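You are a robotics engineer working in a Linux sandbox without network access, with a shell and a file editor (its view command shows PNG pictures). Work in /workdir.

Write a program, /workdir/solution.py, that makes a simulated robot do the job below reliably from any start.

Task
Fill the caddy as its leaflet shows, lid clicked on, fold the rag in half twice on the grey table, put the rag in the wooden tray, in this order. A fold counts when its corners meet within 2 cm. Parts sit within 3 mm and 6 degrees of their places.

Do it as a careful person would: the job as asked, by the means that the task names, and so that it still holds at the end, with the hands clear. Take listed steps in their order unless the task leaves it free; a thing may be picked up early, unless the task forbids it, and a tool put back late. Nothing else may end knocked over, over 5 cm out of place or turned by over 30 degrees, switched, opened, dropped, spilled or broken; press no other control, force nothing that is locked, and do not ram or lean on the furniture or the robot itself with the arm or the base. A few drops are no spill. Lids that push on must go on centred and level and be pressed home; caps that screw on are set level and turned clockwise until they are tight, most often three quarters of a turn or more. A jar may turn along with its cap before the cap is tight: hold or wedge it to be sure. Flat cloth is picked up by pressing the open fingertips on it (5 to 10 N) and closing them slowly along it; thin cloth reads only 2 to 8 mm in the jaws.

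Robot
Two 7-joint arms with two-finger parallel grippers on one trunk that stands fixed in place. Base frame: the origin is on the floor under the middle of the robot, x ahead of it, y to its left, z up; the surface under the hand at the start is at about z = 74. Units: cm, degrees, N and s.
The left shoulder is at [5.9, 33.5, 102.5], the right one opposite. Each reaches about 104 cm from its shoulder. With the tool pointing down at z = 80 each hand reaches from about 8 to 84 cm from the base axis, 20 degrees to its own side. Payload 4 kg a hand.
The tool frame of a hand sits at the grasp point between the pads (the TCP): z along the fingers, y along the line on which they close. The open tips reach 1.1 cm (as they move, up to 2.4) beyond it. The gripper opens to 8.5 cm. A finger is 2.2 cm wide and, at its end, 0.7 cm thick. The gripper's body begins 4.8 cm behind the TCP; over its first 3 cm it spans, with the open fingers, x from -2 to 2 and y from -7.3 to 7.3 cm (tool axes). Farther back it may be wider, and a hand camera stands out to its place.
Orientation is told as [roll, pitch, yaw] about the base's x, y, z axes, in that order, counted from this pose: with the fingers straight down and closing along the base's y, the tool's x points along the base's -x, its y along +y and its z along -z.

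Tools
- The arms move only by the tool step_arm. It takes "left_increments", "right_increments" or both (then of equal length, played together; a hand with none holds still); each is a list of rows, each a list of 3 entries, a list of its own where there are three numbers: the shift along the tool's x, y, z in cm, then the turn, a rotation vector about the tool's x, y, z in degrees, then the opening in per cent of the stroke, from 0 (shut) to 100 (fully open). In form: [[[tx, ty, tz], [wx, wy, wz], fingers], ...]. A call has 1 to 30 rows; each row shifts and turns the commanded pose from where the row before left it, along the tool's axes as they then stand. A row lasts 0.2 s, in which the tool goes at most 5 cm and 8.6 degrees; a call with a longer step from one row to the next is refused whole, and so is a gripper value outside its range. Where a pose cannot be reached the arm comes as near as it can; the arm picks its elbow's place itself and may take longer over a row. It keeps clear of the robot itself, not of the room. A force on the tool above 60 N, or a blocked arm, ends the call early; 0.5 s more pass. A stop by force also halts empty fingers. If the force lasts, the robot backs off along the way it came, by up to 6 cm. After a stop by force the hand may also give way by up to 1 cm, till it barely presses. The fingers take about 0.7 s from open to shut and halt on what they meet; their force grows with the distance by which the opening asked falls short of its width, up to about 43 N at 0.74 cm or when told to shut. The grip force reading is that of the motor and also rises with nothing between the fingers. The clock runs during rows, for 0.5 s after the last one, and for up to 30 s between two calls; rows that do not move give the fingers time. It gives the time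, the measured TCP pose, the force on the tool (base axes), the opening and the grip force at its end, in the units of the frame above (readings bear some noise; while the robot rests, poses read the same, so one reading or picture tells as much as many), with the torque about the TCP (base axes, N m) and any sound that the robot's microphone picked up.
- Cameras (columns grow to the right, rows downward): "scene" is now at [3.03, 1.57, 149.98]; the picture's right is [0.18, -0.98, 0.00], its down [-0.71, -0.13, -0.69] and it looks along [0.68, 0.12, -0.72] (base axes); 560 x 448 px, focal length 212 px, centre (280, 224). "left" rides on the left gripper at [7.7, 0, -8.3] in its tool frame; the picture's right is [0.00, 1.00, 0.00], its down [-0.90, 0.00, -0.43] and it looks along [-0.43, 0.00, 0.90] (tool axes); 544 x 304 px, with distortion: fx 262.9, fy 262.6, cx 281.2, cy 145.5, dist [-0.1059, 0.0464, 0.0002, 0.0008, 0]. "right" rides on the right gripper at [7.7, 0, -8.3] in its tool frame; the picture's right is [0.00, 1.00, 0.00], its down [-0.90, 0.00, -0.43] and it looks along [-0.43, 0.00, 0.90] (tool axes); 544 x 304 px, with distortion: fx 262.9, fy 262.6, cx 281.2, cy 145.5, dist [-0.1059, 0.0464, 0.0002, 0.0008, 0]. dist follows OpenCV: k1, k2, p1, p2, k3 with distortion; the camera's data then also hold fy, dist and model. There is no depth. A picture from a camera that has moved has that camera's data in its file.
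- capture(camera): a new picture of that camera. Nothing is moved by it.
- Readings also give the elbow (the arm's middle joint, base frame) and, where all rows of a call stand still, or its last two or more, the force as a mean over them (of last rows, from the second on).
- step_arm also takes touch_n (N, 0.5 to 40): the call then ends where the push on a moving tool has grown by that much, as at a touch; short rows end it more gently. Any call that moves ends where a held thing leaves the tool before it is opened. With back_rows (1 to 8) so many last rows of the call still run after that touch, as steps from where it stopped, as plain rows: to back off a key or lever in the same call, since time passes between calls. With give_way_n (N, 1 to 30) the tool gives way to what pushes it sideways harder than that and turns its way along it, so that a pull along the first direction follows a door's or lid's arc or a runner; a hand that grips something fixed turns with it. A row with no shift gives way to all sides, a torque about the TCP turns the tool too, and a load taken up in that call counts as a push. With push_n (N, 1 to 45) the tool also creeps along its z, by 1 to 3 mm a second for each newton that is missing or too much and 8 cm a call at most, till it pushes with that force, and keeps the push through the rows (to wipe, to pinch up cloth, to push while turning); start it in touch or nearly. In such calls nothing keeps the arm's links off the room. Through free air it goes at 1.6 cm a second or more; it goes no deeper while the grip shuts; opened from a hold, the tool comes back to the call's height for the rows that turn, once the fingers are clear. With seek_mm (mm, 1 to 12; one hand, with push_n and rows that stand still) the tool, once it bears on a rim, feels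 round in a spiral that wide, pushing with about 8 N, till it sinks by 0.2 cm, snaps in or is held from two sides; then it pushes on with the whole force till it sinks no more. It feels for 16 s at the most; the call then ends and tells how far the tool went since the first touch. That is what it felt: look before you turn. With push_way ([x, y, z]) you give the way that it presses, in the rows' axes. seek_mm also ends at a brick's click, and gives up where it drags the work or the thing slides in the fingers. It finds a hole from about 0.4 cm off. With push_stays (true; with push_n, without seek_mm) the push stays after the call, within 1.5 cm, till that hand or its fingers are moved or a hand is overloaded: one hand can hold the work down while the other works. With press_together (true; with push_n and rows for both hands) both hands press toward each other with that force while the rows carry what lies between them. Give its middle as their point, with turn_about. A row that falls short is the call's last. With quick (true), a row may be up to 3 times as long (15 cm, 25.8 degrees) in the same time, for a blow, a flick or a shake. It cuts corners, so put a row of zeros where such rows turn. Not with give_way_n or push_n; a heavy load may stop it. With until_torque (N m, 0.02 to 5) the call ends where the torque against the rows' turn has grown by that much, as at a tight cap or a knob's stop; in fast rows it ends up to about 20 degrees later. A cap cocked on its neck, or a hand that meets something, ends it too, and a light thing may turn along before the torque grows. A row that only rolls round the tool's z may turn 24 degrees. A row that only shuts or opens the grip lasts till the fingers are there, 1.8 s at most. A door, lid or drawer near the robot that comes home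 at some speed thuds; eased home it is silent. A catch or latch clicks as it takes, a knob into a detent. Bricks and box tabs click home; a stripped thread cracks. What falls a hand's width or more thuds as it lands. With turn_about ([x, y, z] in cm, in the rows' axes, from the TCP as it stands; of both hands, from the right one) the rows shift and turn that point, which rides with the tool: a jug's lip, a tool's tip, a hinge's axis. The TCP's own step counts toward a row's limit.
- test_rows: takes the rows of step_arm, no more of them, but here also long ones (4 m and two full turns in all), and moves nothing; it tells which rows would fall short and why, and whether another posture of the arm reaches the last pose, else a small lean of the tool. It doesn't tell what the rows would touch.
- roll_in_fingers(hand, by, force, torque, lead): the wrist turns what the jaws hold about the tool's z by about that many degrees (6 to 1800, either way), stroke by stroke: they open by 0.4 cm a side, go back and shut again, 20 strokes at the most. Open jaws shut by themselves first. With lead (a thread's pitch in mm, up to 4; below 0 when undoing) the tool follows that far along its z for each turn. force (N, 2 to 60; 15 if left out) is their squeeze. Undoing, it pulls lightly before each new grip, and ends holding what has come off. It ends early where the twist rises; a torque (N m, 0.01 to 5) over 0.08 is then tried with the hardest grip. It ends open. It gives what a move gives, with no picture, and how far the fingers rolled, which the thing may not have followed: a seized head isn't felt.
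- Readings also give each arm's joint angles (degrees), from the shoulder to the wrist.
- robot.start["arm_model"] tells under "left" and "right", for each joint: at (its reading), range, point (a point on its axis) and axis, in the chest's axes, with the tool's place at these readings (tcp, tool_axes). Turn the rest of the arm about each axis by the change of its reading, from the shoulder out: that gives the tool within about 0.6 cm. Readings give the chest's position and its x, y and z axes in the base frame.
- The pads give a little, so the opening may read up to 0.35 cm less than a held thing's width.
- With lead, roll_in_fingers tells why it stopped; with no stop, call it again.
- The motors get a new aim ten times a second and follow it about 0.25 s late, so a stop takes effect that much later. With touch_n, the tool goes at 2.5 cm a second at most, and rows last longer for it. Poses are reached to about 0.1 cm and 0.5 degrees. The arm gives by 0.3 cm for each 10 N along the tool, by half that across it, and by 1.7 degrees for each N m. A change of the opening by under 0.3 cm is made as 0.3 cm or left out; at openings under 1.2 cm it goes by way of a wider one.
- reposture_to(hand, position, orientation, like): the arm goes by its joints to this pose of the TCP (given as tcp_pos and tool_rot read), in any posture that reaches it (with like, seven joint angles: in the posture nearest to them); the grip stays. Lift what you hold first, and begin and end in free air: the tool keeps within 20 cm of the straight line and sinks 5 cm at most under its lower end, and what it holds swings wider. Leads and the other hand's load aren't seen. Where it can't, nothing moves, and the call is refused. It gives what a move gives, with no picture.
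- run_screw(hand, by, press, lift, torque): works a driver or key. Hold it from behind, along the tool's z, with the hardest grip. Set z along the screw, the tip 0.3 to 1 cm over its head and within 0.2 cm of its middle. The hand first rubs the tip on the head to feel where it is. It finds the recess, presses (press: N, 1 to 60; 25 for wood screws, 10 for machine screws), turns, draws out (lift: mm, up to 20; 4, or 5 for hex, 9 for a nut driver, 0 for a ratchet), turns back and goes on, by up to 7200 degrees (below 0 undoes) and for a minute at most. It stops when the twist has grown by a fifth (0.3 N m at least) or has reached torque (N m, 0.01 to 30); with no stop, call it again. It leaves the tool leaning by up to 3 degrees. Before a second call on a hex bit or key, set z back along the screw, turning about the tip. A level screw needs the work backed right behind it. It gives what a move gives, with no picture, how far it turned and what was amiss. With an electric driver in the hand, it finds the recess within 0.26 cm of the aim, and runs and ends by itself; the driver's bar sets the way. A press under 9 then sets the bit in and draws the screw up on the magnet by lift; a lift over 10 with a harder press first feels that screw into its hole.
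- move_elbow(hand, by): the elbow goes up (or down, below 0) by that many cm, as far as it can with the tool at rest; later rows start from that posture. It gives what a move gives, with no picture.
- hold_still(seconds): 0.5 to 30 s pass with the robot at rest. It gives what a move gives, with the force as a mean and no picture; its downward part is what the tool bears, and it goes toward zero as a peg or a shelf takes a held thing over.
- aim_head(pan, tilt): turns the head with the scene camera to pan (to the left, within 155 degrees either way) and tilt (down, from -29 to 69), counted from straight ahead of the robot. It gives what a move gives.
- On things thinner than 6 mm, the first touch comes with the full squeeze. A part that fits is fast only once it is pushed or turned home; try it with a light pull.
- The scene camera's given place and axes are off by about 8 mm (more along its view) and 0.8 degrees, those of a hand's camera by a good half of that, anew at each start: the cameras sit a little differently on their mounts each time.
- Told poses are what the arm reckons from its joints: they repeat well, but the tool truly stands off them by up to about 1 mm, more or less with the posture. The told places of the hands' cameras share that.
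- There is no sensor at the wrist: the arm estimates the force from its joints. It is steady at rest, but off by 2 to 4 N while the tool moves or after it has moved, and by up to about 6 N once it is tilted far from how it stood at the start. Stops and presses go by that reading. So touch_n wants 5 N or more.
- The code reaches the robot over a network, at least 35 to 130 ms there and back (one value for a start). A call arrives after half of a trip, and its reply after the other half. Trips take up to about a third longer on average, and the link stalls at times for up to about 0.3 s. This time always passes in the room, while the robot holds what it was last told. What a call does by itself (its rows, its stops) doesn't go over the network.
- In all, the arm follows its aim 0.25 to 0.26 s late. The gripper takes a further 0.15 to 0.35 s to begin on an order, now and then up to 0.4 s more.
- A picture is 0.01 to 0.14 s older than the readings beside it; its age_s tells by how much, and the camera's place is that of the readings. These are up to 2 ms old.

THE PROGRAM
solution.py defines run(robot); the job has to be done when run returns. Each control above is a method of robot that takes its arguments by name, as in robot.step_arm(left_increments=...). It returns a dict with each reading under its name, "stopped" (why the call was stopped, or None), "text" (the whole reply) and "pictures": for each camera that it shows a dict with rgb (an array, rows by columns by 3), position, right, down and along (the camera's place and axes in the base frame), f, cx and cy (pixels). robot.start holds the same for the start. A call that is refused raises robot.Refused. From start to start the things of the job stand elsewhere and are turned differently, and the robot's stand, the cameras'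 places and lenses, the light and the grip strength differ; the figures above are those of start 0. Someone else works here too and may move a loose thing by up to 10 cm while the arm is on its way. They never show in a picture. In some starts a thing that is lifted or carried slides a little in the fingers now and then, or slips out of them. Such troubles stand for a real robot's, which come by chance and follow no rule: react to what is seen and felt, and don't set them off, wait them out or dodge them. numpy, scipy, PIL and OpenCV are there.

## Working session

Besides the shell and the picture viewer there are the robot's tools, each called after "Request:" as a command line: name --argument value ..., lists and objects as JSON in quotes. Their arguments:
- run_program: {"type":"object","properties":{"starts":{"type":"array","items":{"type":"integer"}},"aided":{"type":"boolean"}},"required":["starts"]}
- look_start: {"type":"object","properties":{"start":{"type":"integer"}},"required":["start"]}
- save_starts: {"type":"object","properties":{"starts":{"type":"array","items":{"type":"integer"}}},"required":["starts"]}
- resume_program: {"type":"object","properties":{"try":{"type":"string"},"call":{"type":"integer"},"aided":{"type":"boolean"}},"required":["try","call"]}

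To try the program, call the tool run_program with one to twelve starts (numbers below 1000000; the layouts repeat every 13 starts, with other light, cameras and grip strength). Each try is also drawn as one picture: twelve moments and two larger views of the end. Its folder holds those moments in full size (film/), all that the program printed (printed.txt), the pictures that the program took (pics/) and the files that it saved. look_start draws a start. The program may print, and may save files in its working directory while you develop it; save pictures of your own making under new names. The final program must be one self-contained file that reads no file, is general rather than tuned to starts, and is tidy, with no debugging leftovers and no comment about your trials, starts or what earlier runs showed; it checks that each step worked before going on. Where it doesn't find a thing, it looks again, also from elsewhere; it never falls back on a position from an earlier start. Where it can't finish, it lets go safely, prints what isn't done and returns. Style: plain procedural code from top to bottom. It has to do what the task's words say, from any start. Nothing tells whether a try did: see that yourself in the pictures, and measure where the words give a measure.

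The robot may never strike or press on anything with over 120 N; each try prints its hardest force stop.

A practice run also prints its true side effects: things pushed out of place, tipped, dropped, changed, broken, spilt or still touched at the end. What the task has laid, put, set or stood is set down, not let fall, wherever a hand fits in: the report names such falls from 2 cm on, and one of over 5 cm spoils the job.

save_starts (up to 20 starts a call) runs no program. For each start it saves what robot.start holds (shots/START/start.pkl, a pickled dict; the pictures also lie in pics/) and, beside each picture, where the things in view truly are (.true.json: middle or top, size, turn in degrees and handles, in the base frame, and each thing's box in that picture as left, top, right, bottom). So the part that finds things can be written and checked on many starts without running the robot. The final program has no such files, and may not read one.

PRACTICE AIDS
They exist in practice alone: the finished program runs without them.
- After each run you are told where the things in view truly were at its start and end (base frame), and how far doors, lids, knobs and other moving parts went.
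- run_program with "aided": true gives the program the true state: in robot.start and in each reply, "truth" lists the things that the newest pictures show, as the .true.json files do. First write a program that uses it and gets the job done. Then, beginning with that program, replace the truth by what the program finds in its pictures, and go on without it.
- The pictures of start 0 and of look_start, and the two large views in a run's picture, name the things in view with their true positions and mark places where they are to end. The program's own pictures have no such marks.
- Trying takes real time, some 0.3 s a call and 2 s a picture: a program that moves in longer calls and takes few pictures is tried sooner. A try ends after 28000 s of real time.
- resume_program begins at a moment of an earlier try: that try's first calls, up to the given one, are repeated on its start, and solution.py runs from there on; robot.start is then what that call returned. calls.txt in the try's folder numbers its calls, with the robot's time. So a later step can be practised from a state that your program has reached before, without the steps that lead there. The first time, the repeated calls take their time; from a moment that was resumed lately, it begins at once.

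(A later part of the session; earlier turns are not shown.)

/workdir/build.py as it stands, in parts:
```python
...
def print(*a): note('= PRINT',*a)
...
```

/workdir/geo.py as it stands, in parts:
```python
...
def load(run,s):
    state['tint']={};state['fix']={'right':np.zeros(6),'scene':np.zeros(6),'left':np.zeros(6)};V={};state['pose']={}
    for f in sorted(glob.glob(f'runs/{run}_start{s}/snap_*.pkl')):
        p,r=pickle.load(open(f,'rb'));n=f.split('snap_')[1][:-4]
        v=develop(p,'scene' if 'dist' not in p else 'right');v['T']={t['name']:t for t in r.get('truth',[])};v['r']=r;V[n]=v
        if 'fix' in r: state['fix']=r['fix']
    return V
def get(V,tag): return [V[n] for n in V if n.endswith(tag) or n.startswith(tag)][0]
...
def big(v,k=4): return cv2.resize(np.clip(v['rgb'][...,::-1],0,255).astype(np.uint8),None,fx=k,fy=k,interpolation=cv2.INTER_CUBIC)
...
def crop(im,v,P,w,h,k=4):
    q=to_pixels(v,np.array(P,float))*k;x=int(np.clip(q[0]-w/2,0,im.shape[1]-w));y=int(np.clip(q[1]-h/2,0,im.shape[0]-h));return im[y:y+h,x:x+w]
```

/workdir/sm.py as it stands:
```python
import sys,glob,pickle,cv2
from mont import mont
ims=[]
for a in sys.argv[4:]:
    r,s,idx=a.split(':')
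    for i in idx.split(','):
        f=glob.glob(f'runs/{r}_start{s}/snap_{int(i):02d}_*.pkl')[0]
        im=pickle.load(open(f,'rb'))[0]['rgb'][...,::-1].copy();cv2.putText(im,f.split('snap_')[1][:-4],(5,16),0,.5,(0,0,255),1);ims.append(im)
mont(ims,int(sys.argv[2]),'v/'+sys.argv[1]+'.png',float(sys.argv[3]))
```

Request:
run_program --starts '[52,55,58,47]' --aided true

```text
start 52: the program ran to its end; ended at 274 s after 147 calls; force stops 0; side effects: none; picture: runs/035_start52/film.png
truly, at the start (base frame, cm): paste caddy middle [49.2, -24.7, 75.4], turned -88.0 degrees; paste jar middle [71.3, -11.2, 77.0], turned 64.0 degrees; sponge damper middle [70.8, -19.3, 75.7], turned -79.0 degrees; round brush middle [60.2, -26.9, 75.9], turned -76.0 degrees; jar lid middle [80.4, -25.3, 74.7], turned -108.0 degrees; rag middle [59.5, 10.2, 74.1], its own corners [[44.0, 29.0, 74.1], [44.1, -7.2, 74.1], [74.1, -8.0, 74.1], [74.0, 28.2, 74.3]], 100% lying open; grey table top [70.3, 11.0, 74.0], turned -90.0 degrees; wooden tray top [59.3, 46.5, 74.5], turned -90.0 degrees; brush rest middle [59.7, -25.4, 74.9], turned -76.0 degrees; wooden tray middle [59.3, 46.5, 75.5], turned -90.0 degrees; leaflet middle [88.9, 11.3, 87.3], turned -91.0 degrees
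truly, at the end (base frame, cm): paste caddy middle [48.9, -25.0, 75.4], turned -91.0 degrees; paste jar middle [50.9, -20.0, 78.0], turned -88.0 degrees; sponge damper middle [50.9, -30.0, 76.7], turned -67.0 degrees; round brush middle [45.5, -25.0, 76.6], turned -91.0 degrees; jar lid middle [50.9, -20.0, 80.8], turned -98.0 degrees; rag middle [59.5, 10.2, 74.1], its own corners [[44.0, 29.0, 74.1], [44.1, -7.2, 74.1], [74.1, -8.0, 74.1], [74.0, 28.2, 74.3]], 100% lying open; grey table top [70.3, 11.0, 74.0], turned -90.0 degrees; wooden tray top [59.3, 46.5, 74.5], turned -90.0 degrees

start 55: the program ran to its end; ended at 951 s after 416 calls; force stops 0; side effects: none; picture: runs/035_start55/film.png
truly, at the start (base frame, cm): paste caddy middle [45.9, -30.1, 75.4], turned -63.0 degrees; paste jar middle [67.7, -31.6, 77.0], turned 69.0 degrees; sponge damper middle [80.6, -36.9, 75.7], turned -163.0 degrees; round brush middle [60.0, -30.7, 75.9], turned -80.0 degrees; jar lid middle [69.1, -44.3, 74.7], turned 120.0 degrees; rag middle [56.0, 3.4, 74.1], its own corners [[40.9, 22.5, 74.1], [40.2, -13.7, 74.1], [70.2, -15.1, 74.1], [70.9, 21.1, 74.3]], 100% lying open; grey table top [65.3, 1.0, 74.0], turned -90.0 degrees; wooden tray top [54.3, 36.5, 74.5], turned -90.0 degrees; brush rest middle [59.6, -29.3, 74.9], turned -80.0 degrees
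truly, at the end (base frame, cm): paste caddy middle [45.0, -30.8, 75.4], turned -66.0 degrees; paste jar middle [67.9, -31.5, 77.0], turned 74.0 degrees; sponge damper middle [80.6, -36.9, 75.7], turned -163.0 degrees; round brush middle [60.0, -30.7, 75.9], turned -80.0 degrees; jar lid middle [69.1, -44.3, 74.7], turned 120.0 degrees; rag middle [56.0, 3.4, 74.1], its own corners [[40.9, 22.5, 74.1], [40.2, -13.7, 74.1], [70.2, -15.1, 74.1], [70.9, 21.1, 74.3]], 100% lying open; grey table top [65.3, 1.0, 74.0], turned -90.0 degrees; wooden tray top [54.3, 36.5, 74.5], turned -90.0 degrees; brush rest middle [59.6, -29.3, 74.9], turned -80.0 degrees; wooden tray middle [54.3, 36.5, 75.5], turned -90.0 degrees

start 58: the program ran to its end; ended at 229 s after 128 calls; force stops 0; side effects: none; picture: runs/035_start58/film.png
truly, at the start (base frame, cm): paste caddy middle [34.9, -36.4, 75.4], turned -76.0 degrees; paste jar middle [56.5, -43.9, 77.0], turned 159.0 degrees; sponge damper middle [48.9, -49.3, 75.7], turned 84.0 degrees; round brush middle [51.8, -30.7, 75.9], turned -109.0 degrees; jar lid middle [70.3, -31.9, 74.7], turned -17.0 degrees; rag middle [46.5, -6.0, 74.1], its own corners [[30.4, 12.3, 74.1], [31.6, -23.9, 74.1], [61.6, -23.8, 74.1], [60.4, 12.5, 74.3]], 100% lying open; grey table top [55.3, -4.0, 74.0], turned -90.0 degrees; wooden tray top [44.3, 31.5, 74.5], turned -90.0 degrees; brush rest middle [52.1, -29.2, 74.9], turned -109.0 degrees; leaflet middle [72.6, 1.4, 87.3], turned -87.0 degrees; wooden tray middle [44.3, 31.5, 75.5], turned -90.0 degrees
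truly, at the end (base frame, cm): paste caddy middle [35.0, -36.4, 75.4], turned -76.0 degrees; paste jar middle [35.7, -31.0, 78.0], turned -77.0 degrees; sponge damper middle [38.2, -40.8, 76.7], turned 75.0 degrees; round brush middle [31.8, -37.4, 76.6], turned -76.0 degrees; jar lid middle [35.7, -31.0, 80.8], turned -7.0 degrees; rag middle [46.5, -6.0, 74.1], its own corners [[30.4, 12.3, 74.1], [31.6, -23.9, 74.1], [61.6, -23.8, 74.1], [60.4, 12.5, 74.3]], 100% lying open; grey table top [55.3, -4.0, 74.0], turned -90.0 degrees; wooden tray top [44.3, 31.5, 74.5], turned -90.0 degrees; wooden tray middle [44.3, 31.5, 75.5], turned -90.0 degrees

start 47: the program ran to its end; ended at 224 s after 128 calls; force stops 0; side effects: none; picture: runs/035_start47/film.png
truly, at the start (base frame, cm): paste caddy middle [46.1, -33.7, 75.4], turned 92.0 degrees; paste jar middle [72.5, -24.0, 77.0], turned 106.0 degrees; sponge damper middle [58.5, -22.7, 75.7], turned -50.0 degrees; round brush middle [64.3, -35.4, 75.9], turned -94.0 degrees; jar lid middle [85.3, -22.6, 74.7], turned 16.0 degrees; rag middle [56.3, 2.5, 74.1], its own corners [[40.9, 21.4, 74.1], [40.8, -14.8, 74.1], [70.8, -15.8, 74.1], [70.9, 20.4, 74.3]], 100% lying open; grey table top [65.3, 1.0, 74.0], turned -90.0 degrees; wooden tray top [54.3, 36.5, 74.5], turned -90.0 degrees; brush rest middle [64.3, -33.9, 74.9], turned -94.0 degrees; wooden tray middle [54.3, 36.5, 75.5], turned -90.0 degrees; leaflet middle [83.0, 8.5, 87.3], turned -92.0 degrees
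truly, at the end (base frame, cm): paste caddy middle [46.0, -33.8, 75.4], turned 92.0 degrees; paste jar middle [44.2, -38.9, 78.0], turned 92.0 degrees; sponge damper middle [44.0, -28.8, 76.7], turned -9.0 degrees; round brush middle [49.5, -33.8, 76.6], turned 91.0 degrees; jar lid middle [44.2, -38.9, 80.8], turned -15.0 degrees; rag middle [56.3, 2.5, 74.1], its own corners [[40.9, 21.4, 74.1], [40.8, -14.8, 74.1], [70.8, -15.8, 74.1], [70.9, 20.4, 74.3]], 100% lying open; grey table top [65.3, 1.0, 74.0], turned -90.0 degrees; wooden tray top [54.3, 36.5, 74.5], turned -90.0 degrees; wooden tray middle [54.3, 36.5, 75.5], turned -90.0 degrees
```

```bash
cd /workdir && for s in 52 58 47; do grep -hE '^(== |= (two|spread|still|PRINT|END|check jar|SEEK)|!!)' runs/035_start$s/log.txt | cut -c1-260; done; grep -hE '^(=|!!)' runs/035_start55/log.txt | cut -c1-200 | head -50
```

```text
== start 52
= SEEK jar [-0.22 -0.56  0.05] None
= check jar [-0.13 -0.1   0.  ] 3.0
= PRINT Trying again: the jaws missed the damper
= END jar [-0.03 -0.09 -0.  ] 3.0 lid [-5.03  1.91  1.  ] damper [-0.04  0.09 -0.  ] brush [ 0.06  0.   -0.  ] 0.0
= two [-0.6   6.8   0.2   7.67  0.13  7.73 -0.4   4.87] [np.float64(40.09378397077017), np.float64(40.22813214700349)]
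= two [-0.47  6.2   0.    6.4   0.13  6.4  -0.6   3.87] [np.float64(40.06006726361882), np.float64(40.237962265598554)]
= two [-0.27  4.4  -0.2   4.   -0.07  4.07 -0.4   1.67] [np.float64(40.05967803113149), np.float64(40.2246634543941)]
!! GAVE UP the rag does not lie spread out
== start 58
= check jar [ 0.   -0.07  0.  ] -2.4
= END jar [-0.07 -0.01 -0.  ] -1.0 lid [-5.07  1.99  1.  ] damper [ 0.04  0.04 -0.  ] brush [ 0.2   0.05 -0.  ] 0.0
= two [-1.07  9.2  -0.33  4.4   0.33  4.2  -0.8   9.27] [np.float64(25.307204796519592), np.float64(25.322350126060538)]
= two [-0.8   6.87 -0.2   4.8   0.    4.47 -0.73  7.4 ] [np.float64(25.295720890149727), np.float64(25.290680278870074)]
= two [-0.2   4.07 -0.33  3.27  0.2   2.8  -0.73  4.  ] [np.float64(25.277814001652334), np.float64(25.273461515438377)]
!! GAVE UP the rag does not lie spread out
== start 47
= check jar [0.08 0.01 0.  ] 0.5
= END jar [-0.03 -0.02 -0.  ] 0.0 lid [-5.03  1.98  1.  ] damper [ 0.07 -0.18 -0.  ] brush [-0.12 -0.1  -0.  ] -1.0
= two [-0.8  10.2   0.13  6.07  0.2   6.47  0.    8.47] [np.float64(35.36647368255214), np.float64(35.28982956199576)]
= two [-0.6   8.2   0.2   5.67  0.4   6.27  0.    6.47] [np.float64(35.368748156675686), np.float64(35.24473414214588)]
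= two [-0.07  5.8  -0.13  4.4   0.33  4.6  -0.2   3.2 ] [np.float64(35.34768589150507), np.float64(35.2812449904096)]
!! GAVE UP the rag does not lie spread out
== start 55
= fit 3 caddy search 0.95 err [-0.33  0.32  0.  ] -0.0
= calib [-0.32 -0.26 -0.15 -0.07 -0.02 -0.12] [0.95 0.95 0.97 0.99 0.99]
= fit 6 caddy calib 0.00 err [-0.05 -0.05  0.  ] -0.2
= fit 6 jar search 0.65 err [ 0.06 -0.13  0.  ] -69.0
= fit 6 lid search 0.58 err [-0.01 -0.08  0.  ] -120.0
= fit 6 damper search 0.87 err [ 0.02 -0.11  0.  ] 163.0
= fit 6 brush search 0.81 err [ 0.07 -0.12 -0.05] 0.2
= fit 7 jar label 0.98 err [-0.02 -0.03  0.  ] -69.0
= fit 8 jar label 0.98 err [0.07 0.   0.  ] -69.0
= fit 8 jar yaw 12.68 err [-0.09  0.11  0.  ] 1.0
= plan jar [  3.24 220.     0.    86.82]
= fit 9 jar  0.98 err [ 0.05 -0.04  0.  ] 1.0
= fit 10 jar held 0.98 err [-0.07 -0.13  0.07] -3.2 slip [-0.07  0.06 -0.24]
= fit 10 caddy  0.74 err [ 0.02 -0.09  0.  ] -0.1
= touch jar [0.06 0.   1.57] [-1.0, -0.1, 8.1] False
= SEEK jar [-0.28 -0.54  1.58] None
= PRINT Trying again: the jar has slipped out
= fit 13 jar search 0.43 err [-0.62  0.36 -0.5 ] 58.0 TILT 16
= fit 14 jar label 0.33 err [-0.57 -0.05 -0.5 ] 58.0 TILT 16
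= PRINT Trying again: the jar is not where it was seen
= fit 17 jar search 0.43 err [-0.86  0.68  0.5 ] 58.0 TILT 16
= tipped 17 jar 1.01 err [ 0.42  0.37 -0.02] tilt 23 at 169 true 16 -58.0 [73.8, 81.2]
= stand jar [  0.75 168.68   0.    51.71 -22.81]
= fit 20 jar search 0.94 err [-0.06 -0.07  0.  ] 175.0
= fit 21 jar label 0.96 err [-0.01 -0.09  0.  ] 175.0
= fit 22 jar label 0.98 err [0.07 0.07 0.  ] 175.0
= fit 22 jar yaw 53.71 err [-0.01  0.09  0.  ] 2.0
= plan jar [  3.35 177.     0.   286.87]
= fit 23 jar  0.92 err [ 0.04 -0.05  0.  ] 2.0
= fit 24 jar held 0.98 err [0.03 0.08 0.04] 0.9 slip [-0.05 -0.04  0.05]
= fit 24 caddy  0.13 err [0.18 0.3  0.  ] 0.9
= fit 26 caddy search 0.70 err [0.09 0.05 0.  ] 0.3
= PRINT Trying again: the jar has slipped out
= tipped 29 jar 0.82 err [0.07 0.13 0.02] tilt 89 at 41 true 91 -47.0 [74.5, 80.5]
= stand jar [ -0.72 220.96   0.   241.71  56.  ]
= tipped 32 jar 0.91 err [0.68 0.15 0.58] tilt 88 at -165 true 180 -40.0 [74.0, 80.0]
= stand jar [  0.26 195.29   0.    51.71 -24.  ]
= tipped 35 jar 0.88 err [-0.4  -0.14  0.51] tilt 14 at 29 true 180 175.0 [74.0, 80.0]
= stand jar [  1.54 209.24   8.   241.71  22.35]
= tipped 38 jar 0.90 err [-0.43 -0.23  0.57] tilt 17 at 30 true 180 -152.0 [74.0, 80.0]
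= stand jar [  1.73 210.14   0.   241.71  16.6 ]
= tipped 41 jar 0.86 err [ 0.2  -0.58  0.55] tilt 19 at 105 true 180 -120.0 [74.0, 80.0]
= stand jar [  1.6  104.63   0.    51.71 -18.97]
= PRINT Trying again: the jar does not stand
= tipped 44 jar 0.86 err [-0.32  0.13  0.52] tilt 168 at 26 true 180 -179.0 [74.0, 80.0]
= stand jar [  0.04 205.67   8.   241.71  56.  ]
= tipped 47 jar 0.80 err [-0.35 -0.11  0.74] tilt 103 at 56 true 90 153.0 [73.0, 80.0]
= stand jar [ -0.81 236.01   0.   241.71  56.  ]
= fit 50 jar search 0.95 err [-0.04  0.03  0.  ] -104.0
```

```bash
cd /workdir && grep -hE '^(=|!!)' runs/035_start52/log.txt | cut -c1-200 | sed -n 9,32p; python3 - <<'E'
from geo import *
for s,n in ((52,'10'),(55,'10'),(55,'24'),(47,'10'),(58,'10')):
    V=load('035',s);v=get(V,n);print(s,v['T']['paste jar'],v['r']['right_width'],v['r']['right_tool_rot'],v['r']['right_finger_force'])
E
grep -n "picture 10" -B8 -A14 runs/035_start55/log.txt | cut -c1-260; ls runs/035_start58 | tail -8; rm -f v/a.png; python3 sm.py a 2 1 035:58:26,27 035:55:10,24
```

```text
= fit 7 jar label 0.96 err [0.03 0.05 0.  ] -64.0
= fit 8 jar label 0.98 err [ 0.12 -0.04  0.  ] -64.0
= fit 8 jar yaw 26.76 err [-0.04  0.06  0.  ] 0.0
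= plan jar [  2.68  44.    -8.   251.8 ]
= fit 9 jar  0.92 err [0.05 0.05 0.  ] 0.0
= fit 10 jar held 0.90 err [-0.05 -0.04  0.09] 0.8 slip [-0.19  0.02 -0.09]
= fit 10 caddy  0.63 err [ 0.15 -0.05  0.  ] -0.1
= touch jar [ 0.04 -0.08  1.45] [0.3, 0.6, -3.4] False
= SEEK jar [-0.22 -0.56  0.05] None
= fit 11 jar  0.98 err [ 0.02 -0.05  0.  ] -0.1
= fit 11 caddy  0.85 err [ 0.17 -0.06  0.  ] -0.0
= fit 12 jar label 0.98 err [ 0.09 -0.02  0.  ] -0.1
= fit 13 jar label 0.98 err [ 0.06 -0.    0.  ] -0.1
= fit 13 jar yaw 65.35 err [-0.    0.06  0.  ] 0.0
= check jar [-0.13 -0.1   0.  ] 3.0
= plan lid [  2.88 190.    14.   200.  ]
= fit 14 lid  0.98 err [ 0.02 -0.09  0.  ] 108.0
= fit 15 lid held 0.87 err [ 0.01 -0.07  0.04] 10.0 slip [ 0.03  0.09 -0.02]
= fit 15 jar  0.98 err [ 0.05 -0.03  0.  ] 0.0
= touch lid [-0.03  0.02  0.19] [0.9, 1.0, -1.7] False
= press 25 [ 0.12  0.07 -0.06] True
= fit 16 lid  0.98 err [-0.02 -0.01  0.  ] 10.0
= check lid [-0.06 -0.05  0.  ] 0.0
= plan damper [  3.45 170.     0.   220.  ]
52 {'name': 'paste jar', 'centre': [49.4, -24.5, 81.1], 'size': [5.0, 5.0, 6.0], 'yaw': -89.0, 'tilt': 0, 'foot_top_z': [78.1, 84.1]} 5.0 [0.0, -8.0, -108.4] 32.2
55 {'name': 'paste jar', 'centre': [45.7, -19.0, 80.9], 'size': [5.0, 5.0, 6.0], 'yaw': -60.0, 'tilt': 0, 'foot_top_z': [77.8, 83.9]} 4.91 [0.0, -0.3, 86.7] 29.2
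55 {'name': 'paste jar', 'centre': [47.1, -30.3, 81.2], 'size': [5.0, 5.0, 6.0], 'yaw': -64.0, 'tilt': 0, 'foot_top_z': [78.2, 84.2]} 4.91 [-0.1, -0.1, -73.0] 28.8
47 {'name': 'paste jar', 'centre': [46.9, -35.2, 85.6], 'size': [5.0, 5.0, 6.0], 'yaw': 92.0, 'tilt': 0, 'foot_top_z': [82.6, 88.7]} 4.96 [0.3, -13.8, 51.9] 40.8
58 {'name': 'paste jar', 'centre': [37.0, -36.6, 81.2], 'size': [5.0, 5.0, 6.0], 'yaw': -76.0, 'tilt': 0, 'foot_top_z': [78.2, 84.3]} 4.99 [-0.5, 0.0, -75.4] 19.2
29-  t=59.7  | r [67.78 -31.59 91.38] [0.2 -0.1 -140.1] F[0.7 1.4 0.2] w7.51 J[6 48 11 57 -8 75 44]  
30-  picture 9 hover_over
31-= fit 9 jar  0.98 err [ 0.05 -0.04  0.  ] 1.0
32-  t=62.0  | r [67.66 -31.61 83.58] [0.0 -0.4 -140.0] F[0.3 0.9 1.4] w7.51 J[6 53 10 63 -9 65 44]  
33-  t=64.4 {'touch_n': 8} | r [67.76 -31.53 79.4] [0.3 -0.1 -140.0] F[0.0 1.0 0.9] w7.51 J[6 56 10 65 -9 60 44]  
34-  t=66.9  | r [67.78 -31.59 79.46] [0.2 0.0 -140.0] F[1.7 0.1 1.1] w4.97 J[6 55 10 65 -9 60 44]  
35-  t=68.1  | r [67.8 -31.58 80.64] [0.2 0.0 -140.0] F[0.5 0.8 -2.5] w4.97 J[6 55 10 65 -9 61 44]  
36-  t=72.4  | r [45.74 -19.08 83.59] [0.0 -0.3 87.1] F[1.4 0.6 -0.9] w4.91 J[50 37 46 110 -36 48 -78]  
37:  picture 10 line_up
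38-= fit 10 jar held 0.98 err [-0.07 -0.13  0.07] -3.2 slip [-0.07  0.06 -0.24]
39-= fit 10 caddy  0.74 err [ 0.02 -0.09  0.  ] -0.1
40-  t=75.7  | r [45.43 -24.82 83.57] [0.1 0.3 86.9] F[1.3 1.5 0.2] w4.91 J[44 36 47 113 -36 47 -70]  
41-  t=76.5  | r [45.52 -24.95 83.16] [0.0 -0.2 86.9] F[0.0 0.6 0.0] w4.91 J[43 36 46 113 -36 46 -69]  
42-  t=78.6 {'touch_n': 6} | r [45.49 -24.9 82.14] [-0.1 -0.4 86.8] F[-1.0 -0.1 8.1] w4.39 J[42 37 45 114 -38 44 -68] stopped in row 8 (right hand): the force on the tool changed by as much as was asked; the commanded pose now lies on the row's line, as far al
43-= touch jar [0.06 0.   1.57] [-1.0, -0.1, 8.1] False
44-  t=95.4 {'push_n': 10 'seek_mm': 5 'push_way': [0.0 0.0 1.0]} | r [45.15 -25.44 82.15] [-0.6 0.0 86.8] F[5.6 -0.5 8.1] w4.39 J[42 36 44 115 -37 43 -68]  ['the right tool went since the first touch: [-0.34, -0.53, 0.02]']
45-= SEEK jar [-0.28 -0.54  1.58] None
46-  t=96.6  | r [44.76 -25.37 83.78] [-0.1 0.0 86.8] F[0.8 1.2 -1.9] w4.39 J[43 34 46 115 -35 46 -70]  
47-  t=98.0  | r [45.9 -19.09 83.68] [-0.1 0.1 86.8] F[0.1 -0.2 -0.4] w4.39 J[50 37 46 109 -35 48 -79]  
48-= PRINT Trying again: the jar has slipped out
49-  t=99.7  | r [45.89 -19.11 83.73] [-0.1 0.0 87.2] F[0.1 -0.2 0.9] w6.36 J[50 37 46 110 -35 48 -78]  
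50-  t=101.3  | r [45.89 -19.11 90.72] [-0.1 0.0 87.2] F[0.5 0.4 -1.6] w6.36 J[54 30 51 105 -28 58 -84]  
51-  t=107.9  | r [40.86 -14.8 98.57] [0.0 -15.0 -40.6] F[-0.4 0.3 -1.4] w8.52 J[42 13 4 106 16 60 93]  
snap_23_find_spread_rag.pkl
snap_24_find_spread_rag.pkl
snap_25_find_spread_rag.pkl
snap_26_find_spread_rag.pkl
snap_27_find_spread_rag.pkl
snap_28_find_spread_rag.pkl
snap_29_run.pkl
solution.py
```

View /workdir/v/a.png

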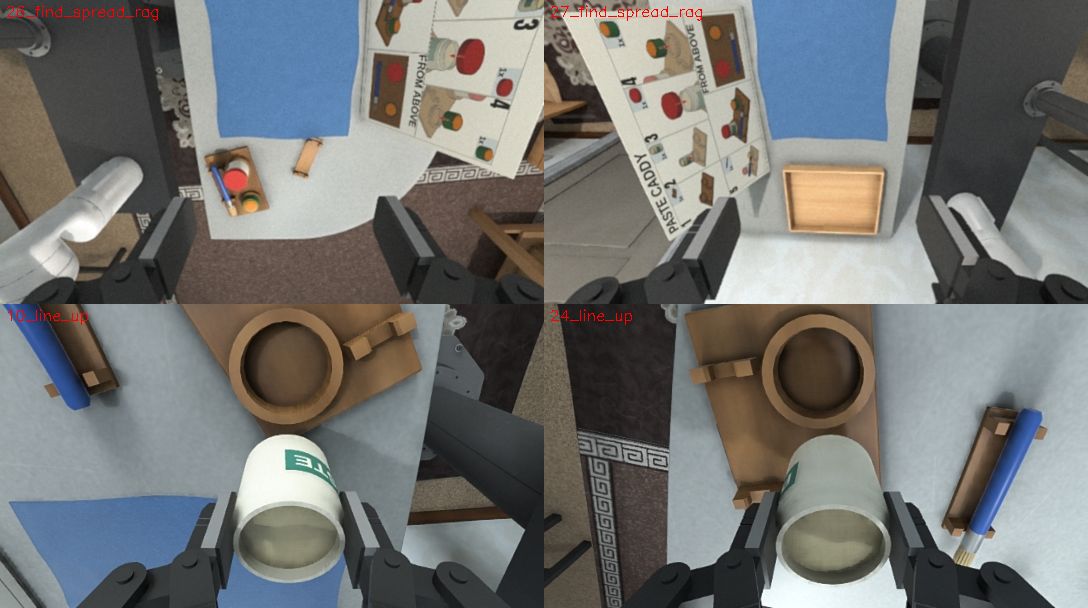

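```bash
cd /workdir && cat > g22.py <<'E'
from geo import *
import sys
rows=[]
for run,s,n in (('035',55,29),('035',55,35),('035',55,47),('034',65,12),('034',69,12)):
    V=load(run,s);vs=[get(V,'%02d'%i) for i in (n-2,n-1,n)];t=vs[1]['T']['paste jar'];c=np.array(t['centre'])
    rows.append(np.hstack([crop(big(v),v,c,360,280) for v in vs]))
cv2.imwrite('v/a.png',np.vstack(rows))
E
rm -f v/a.png; python3 g22.py
```

```text
(no output)
```

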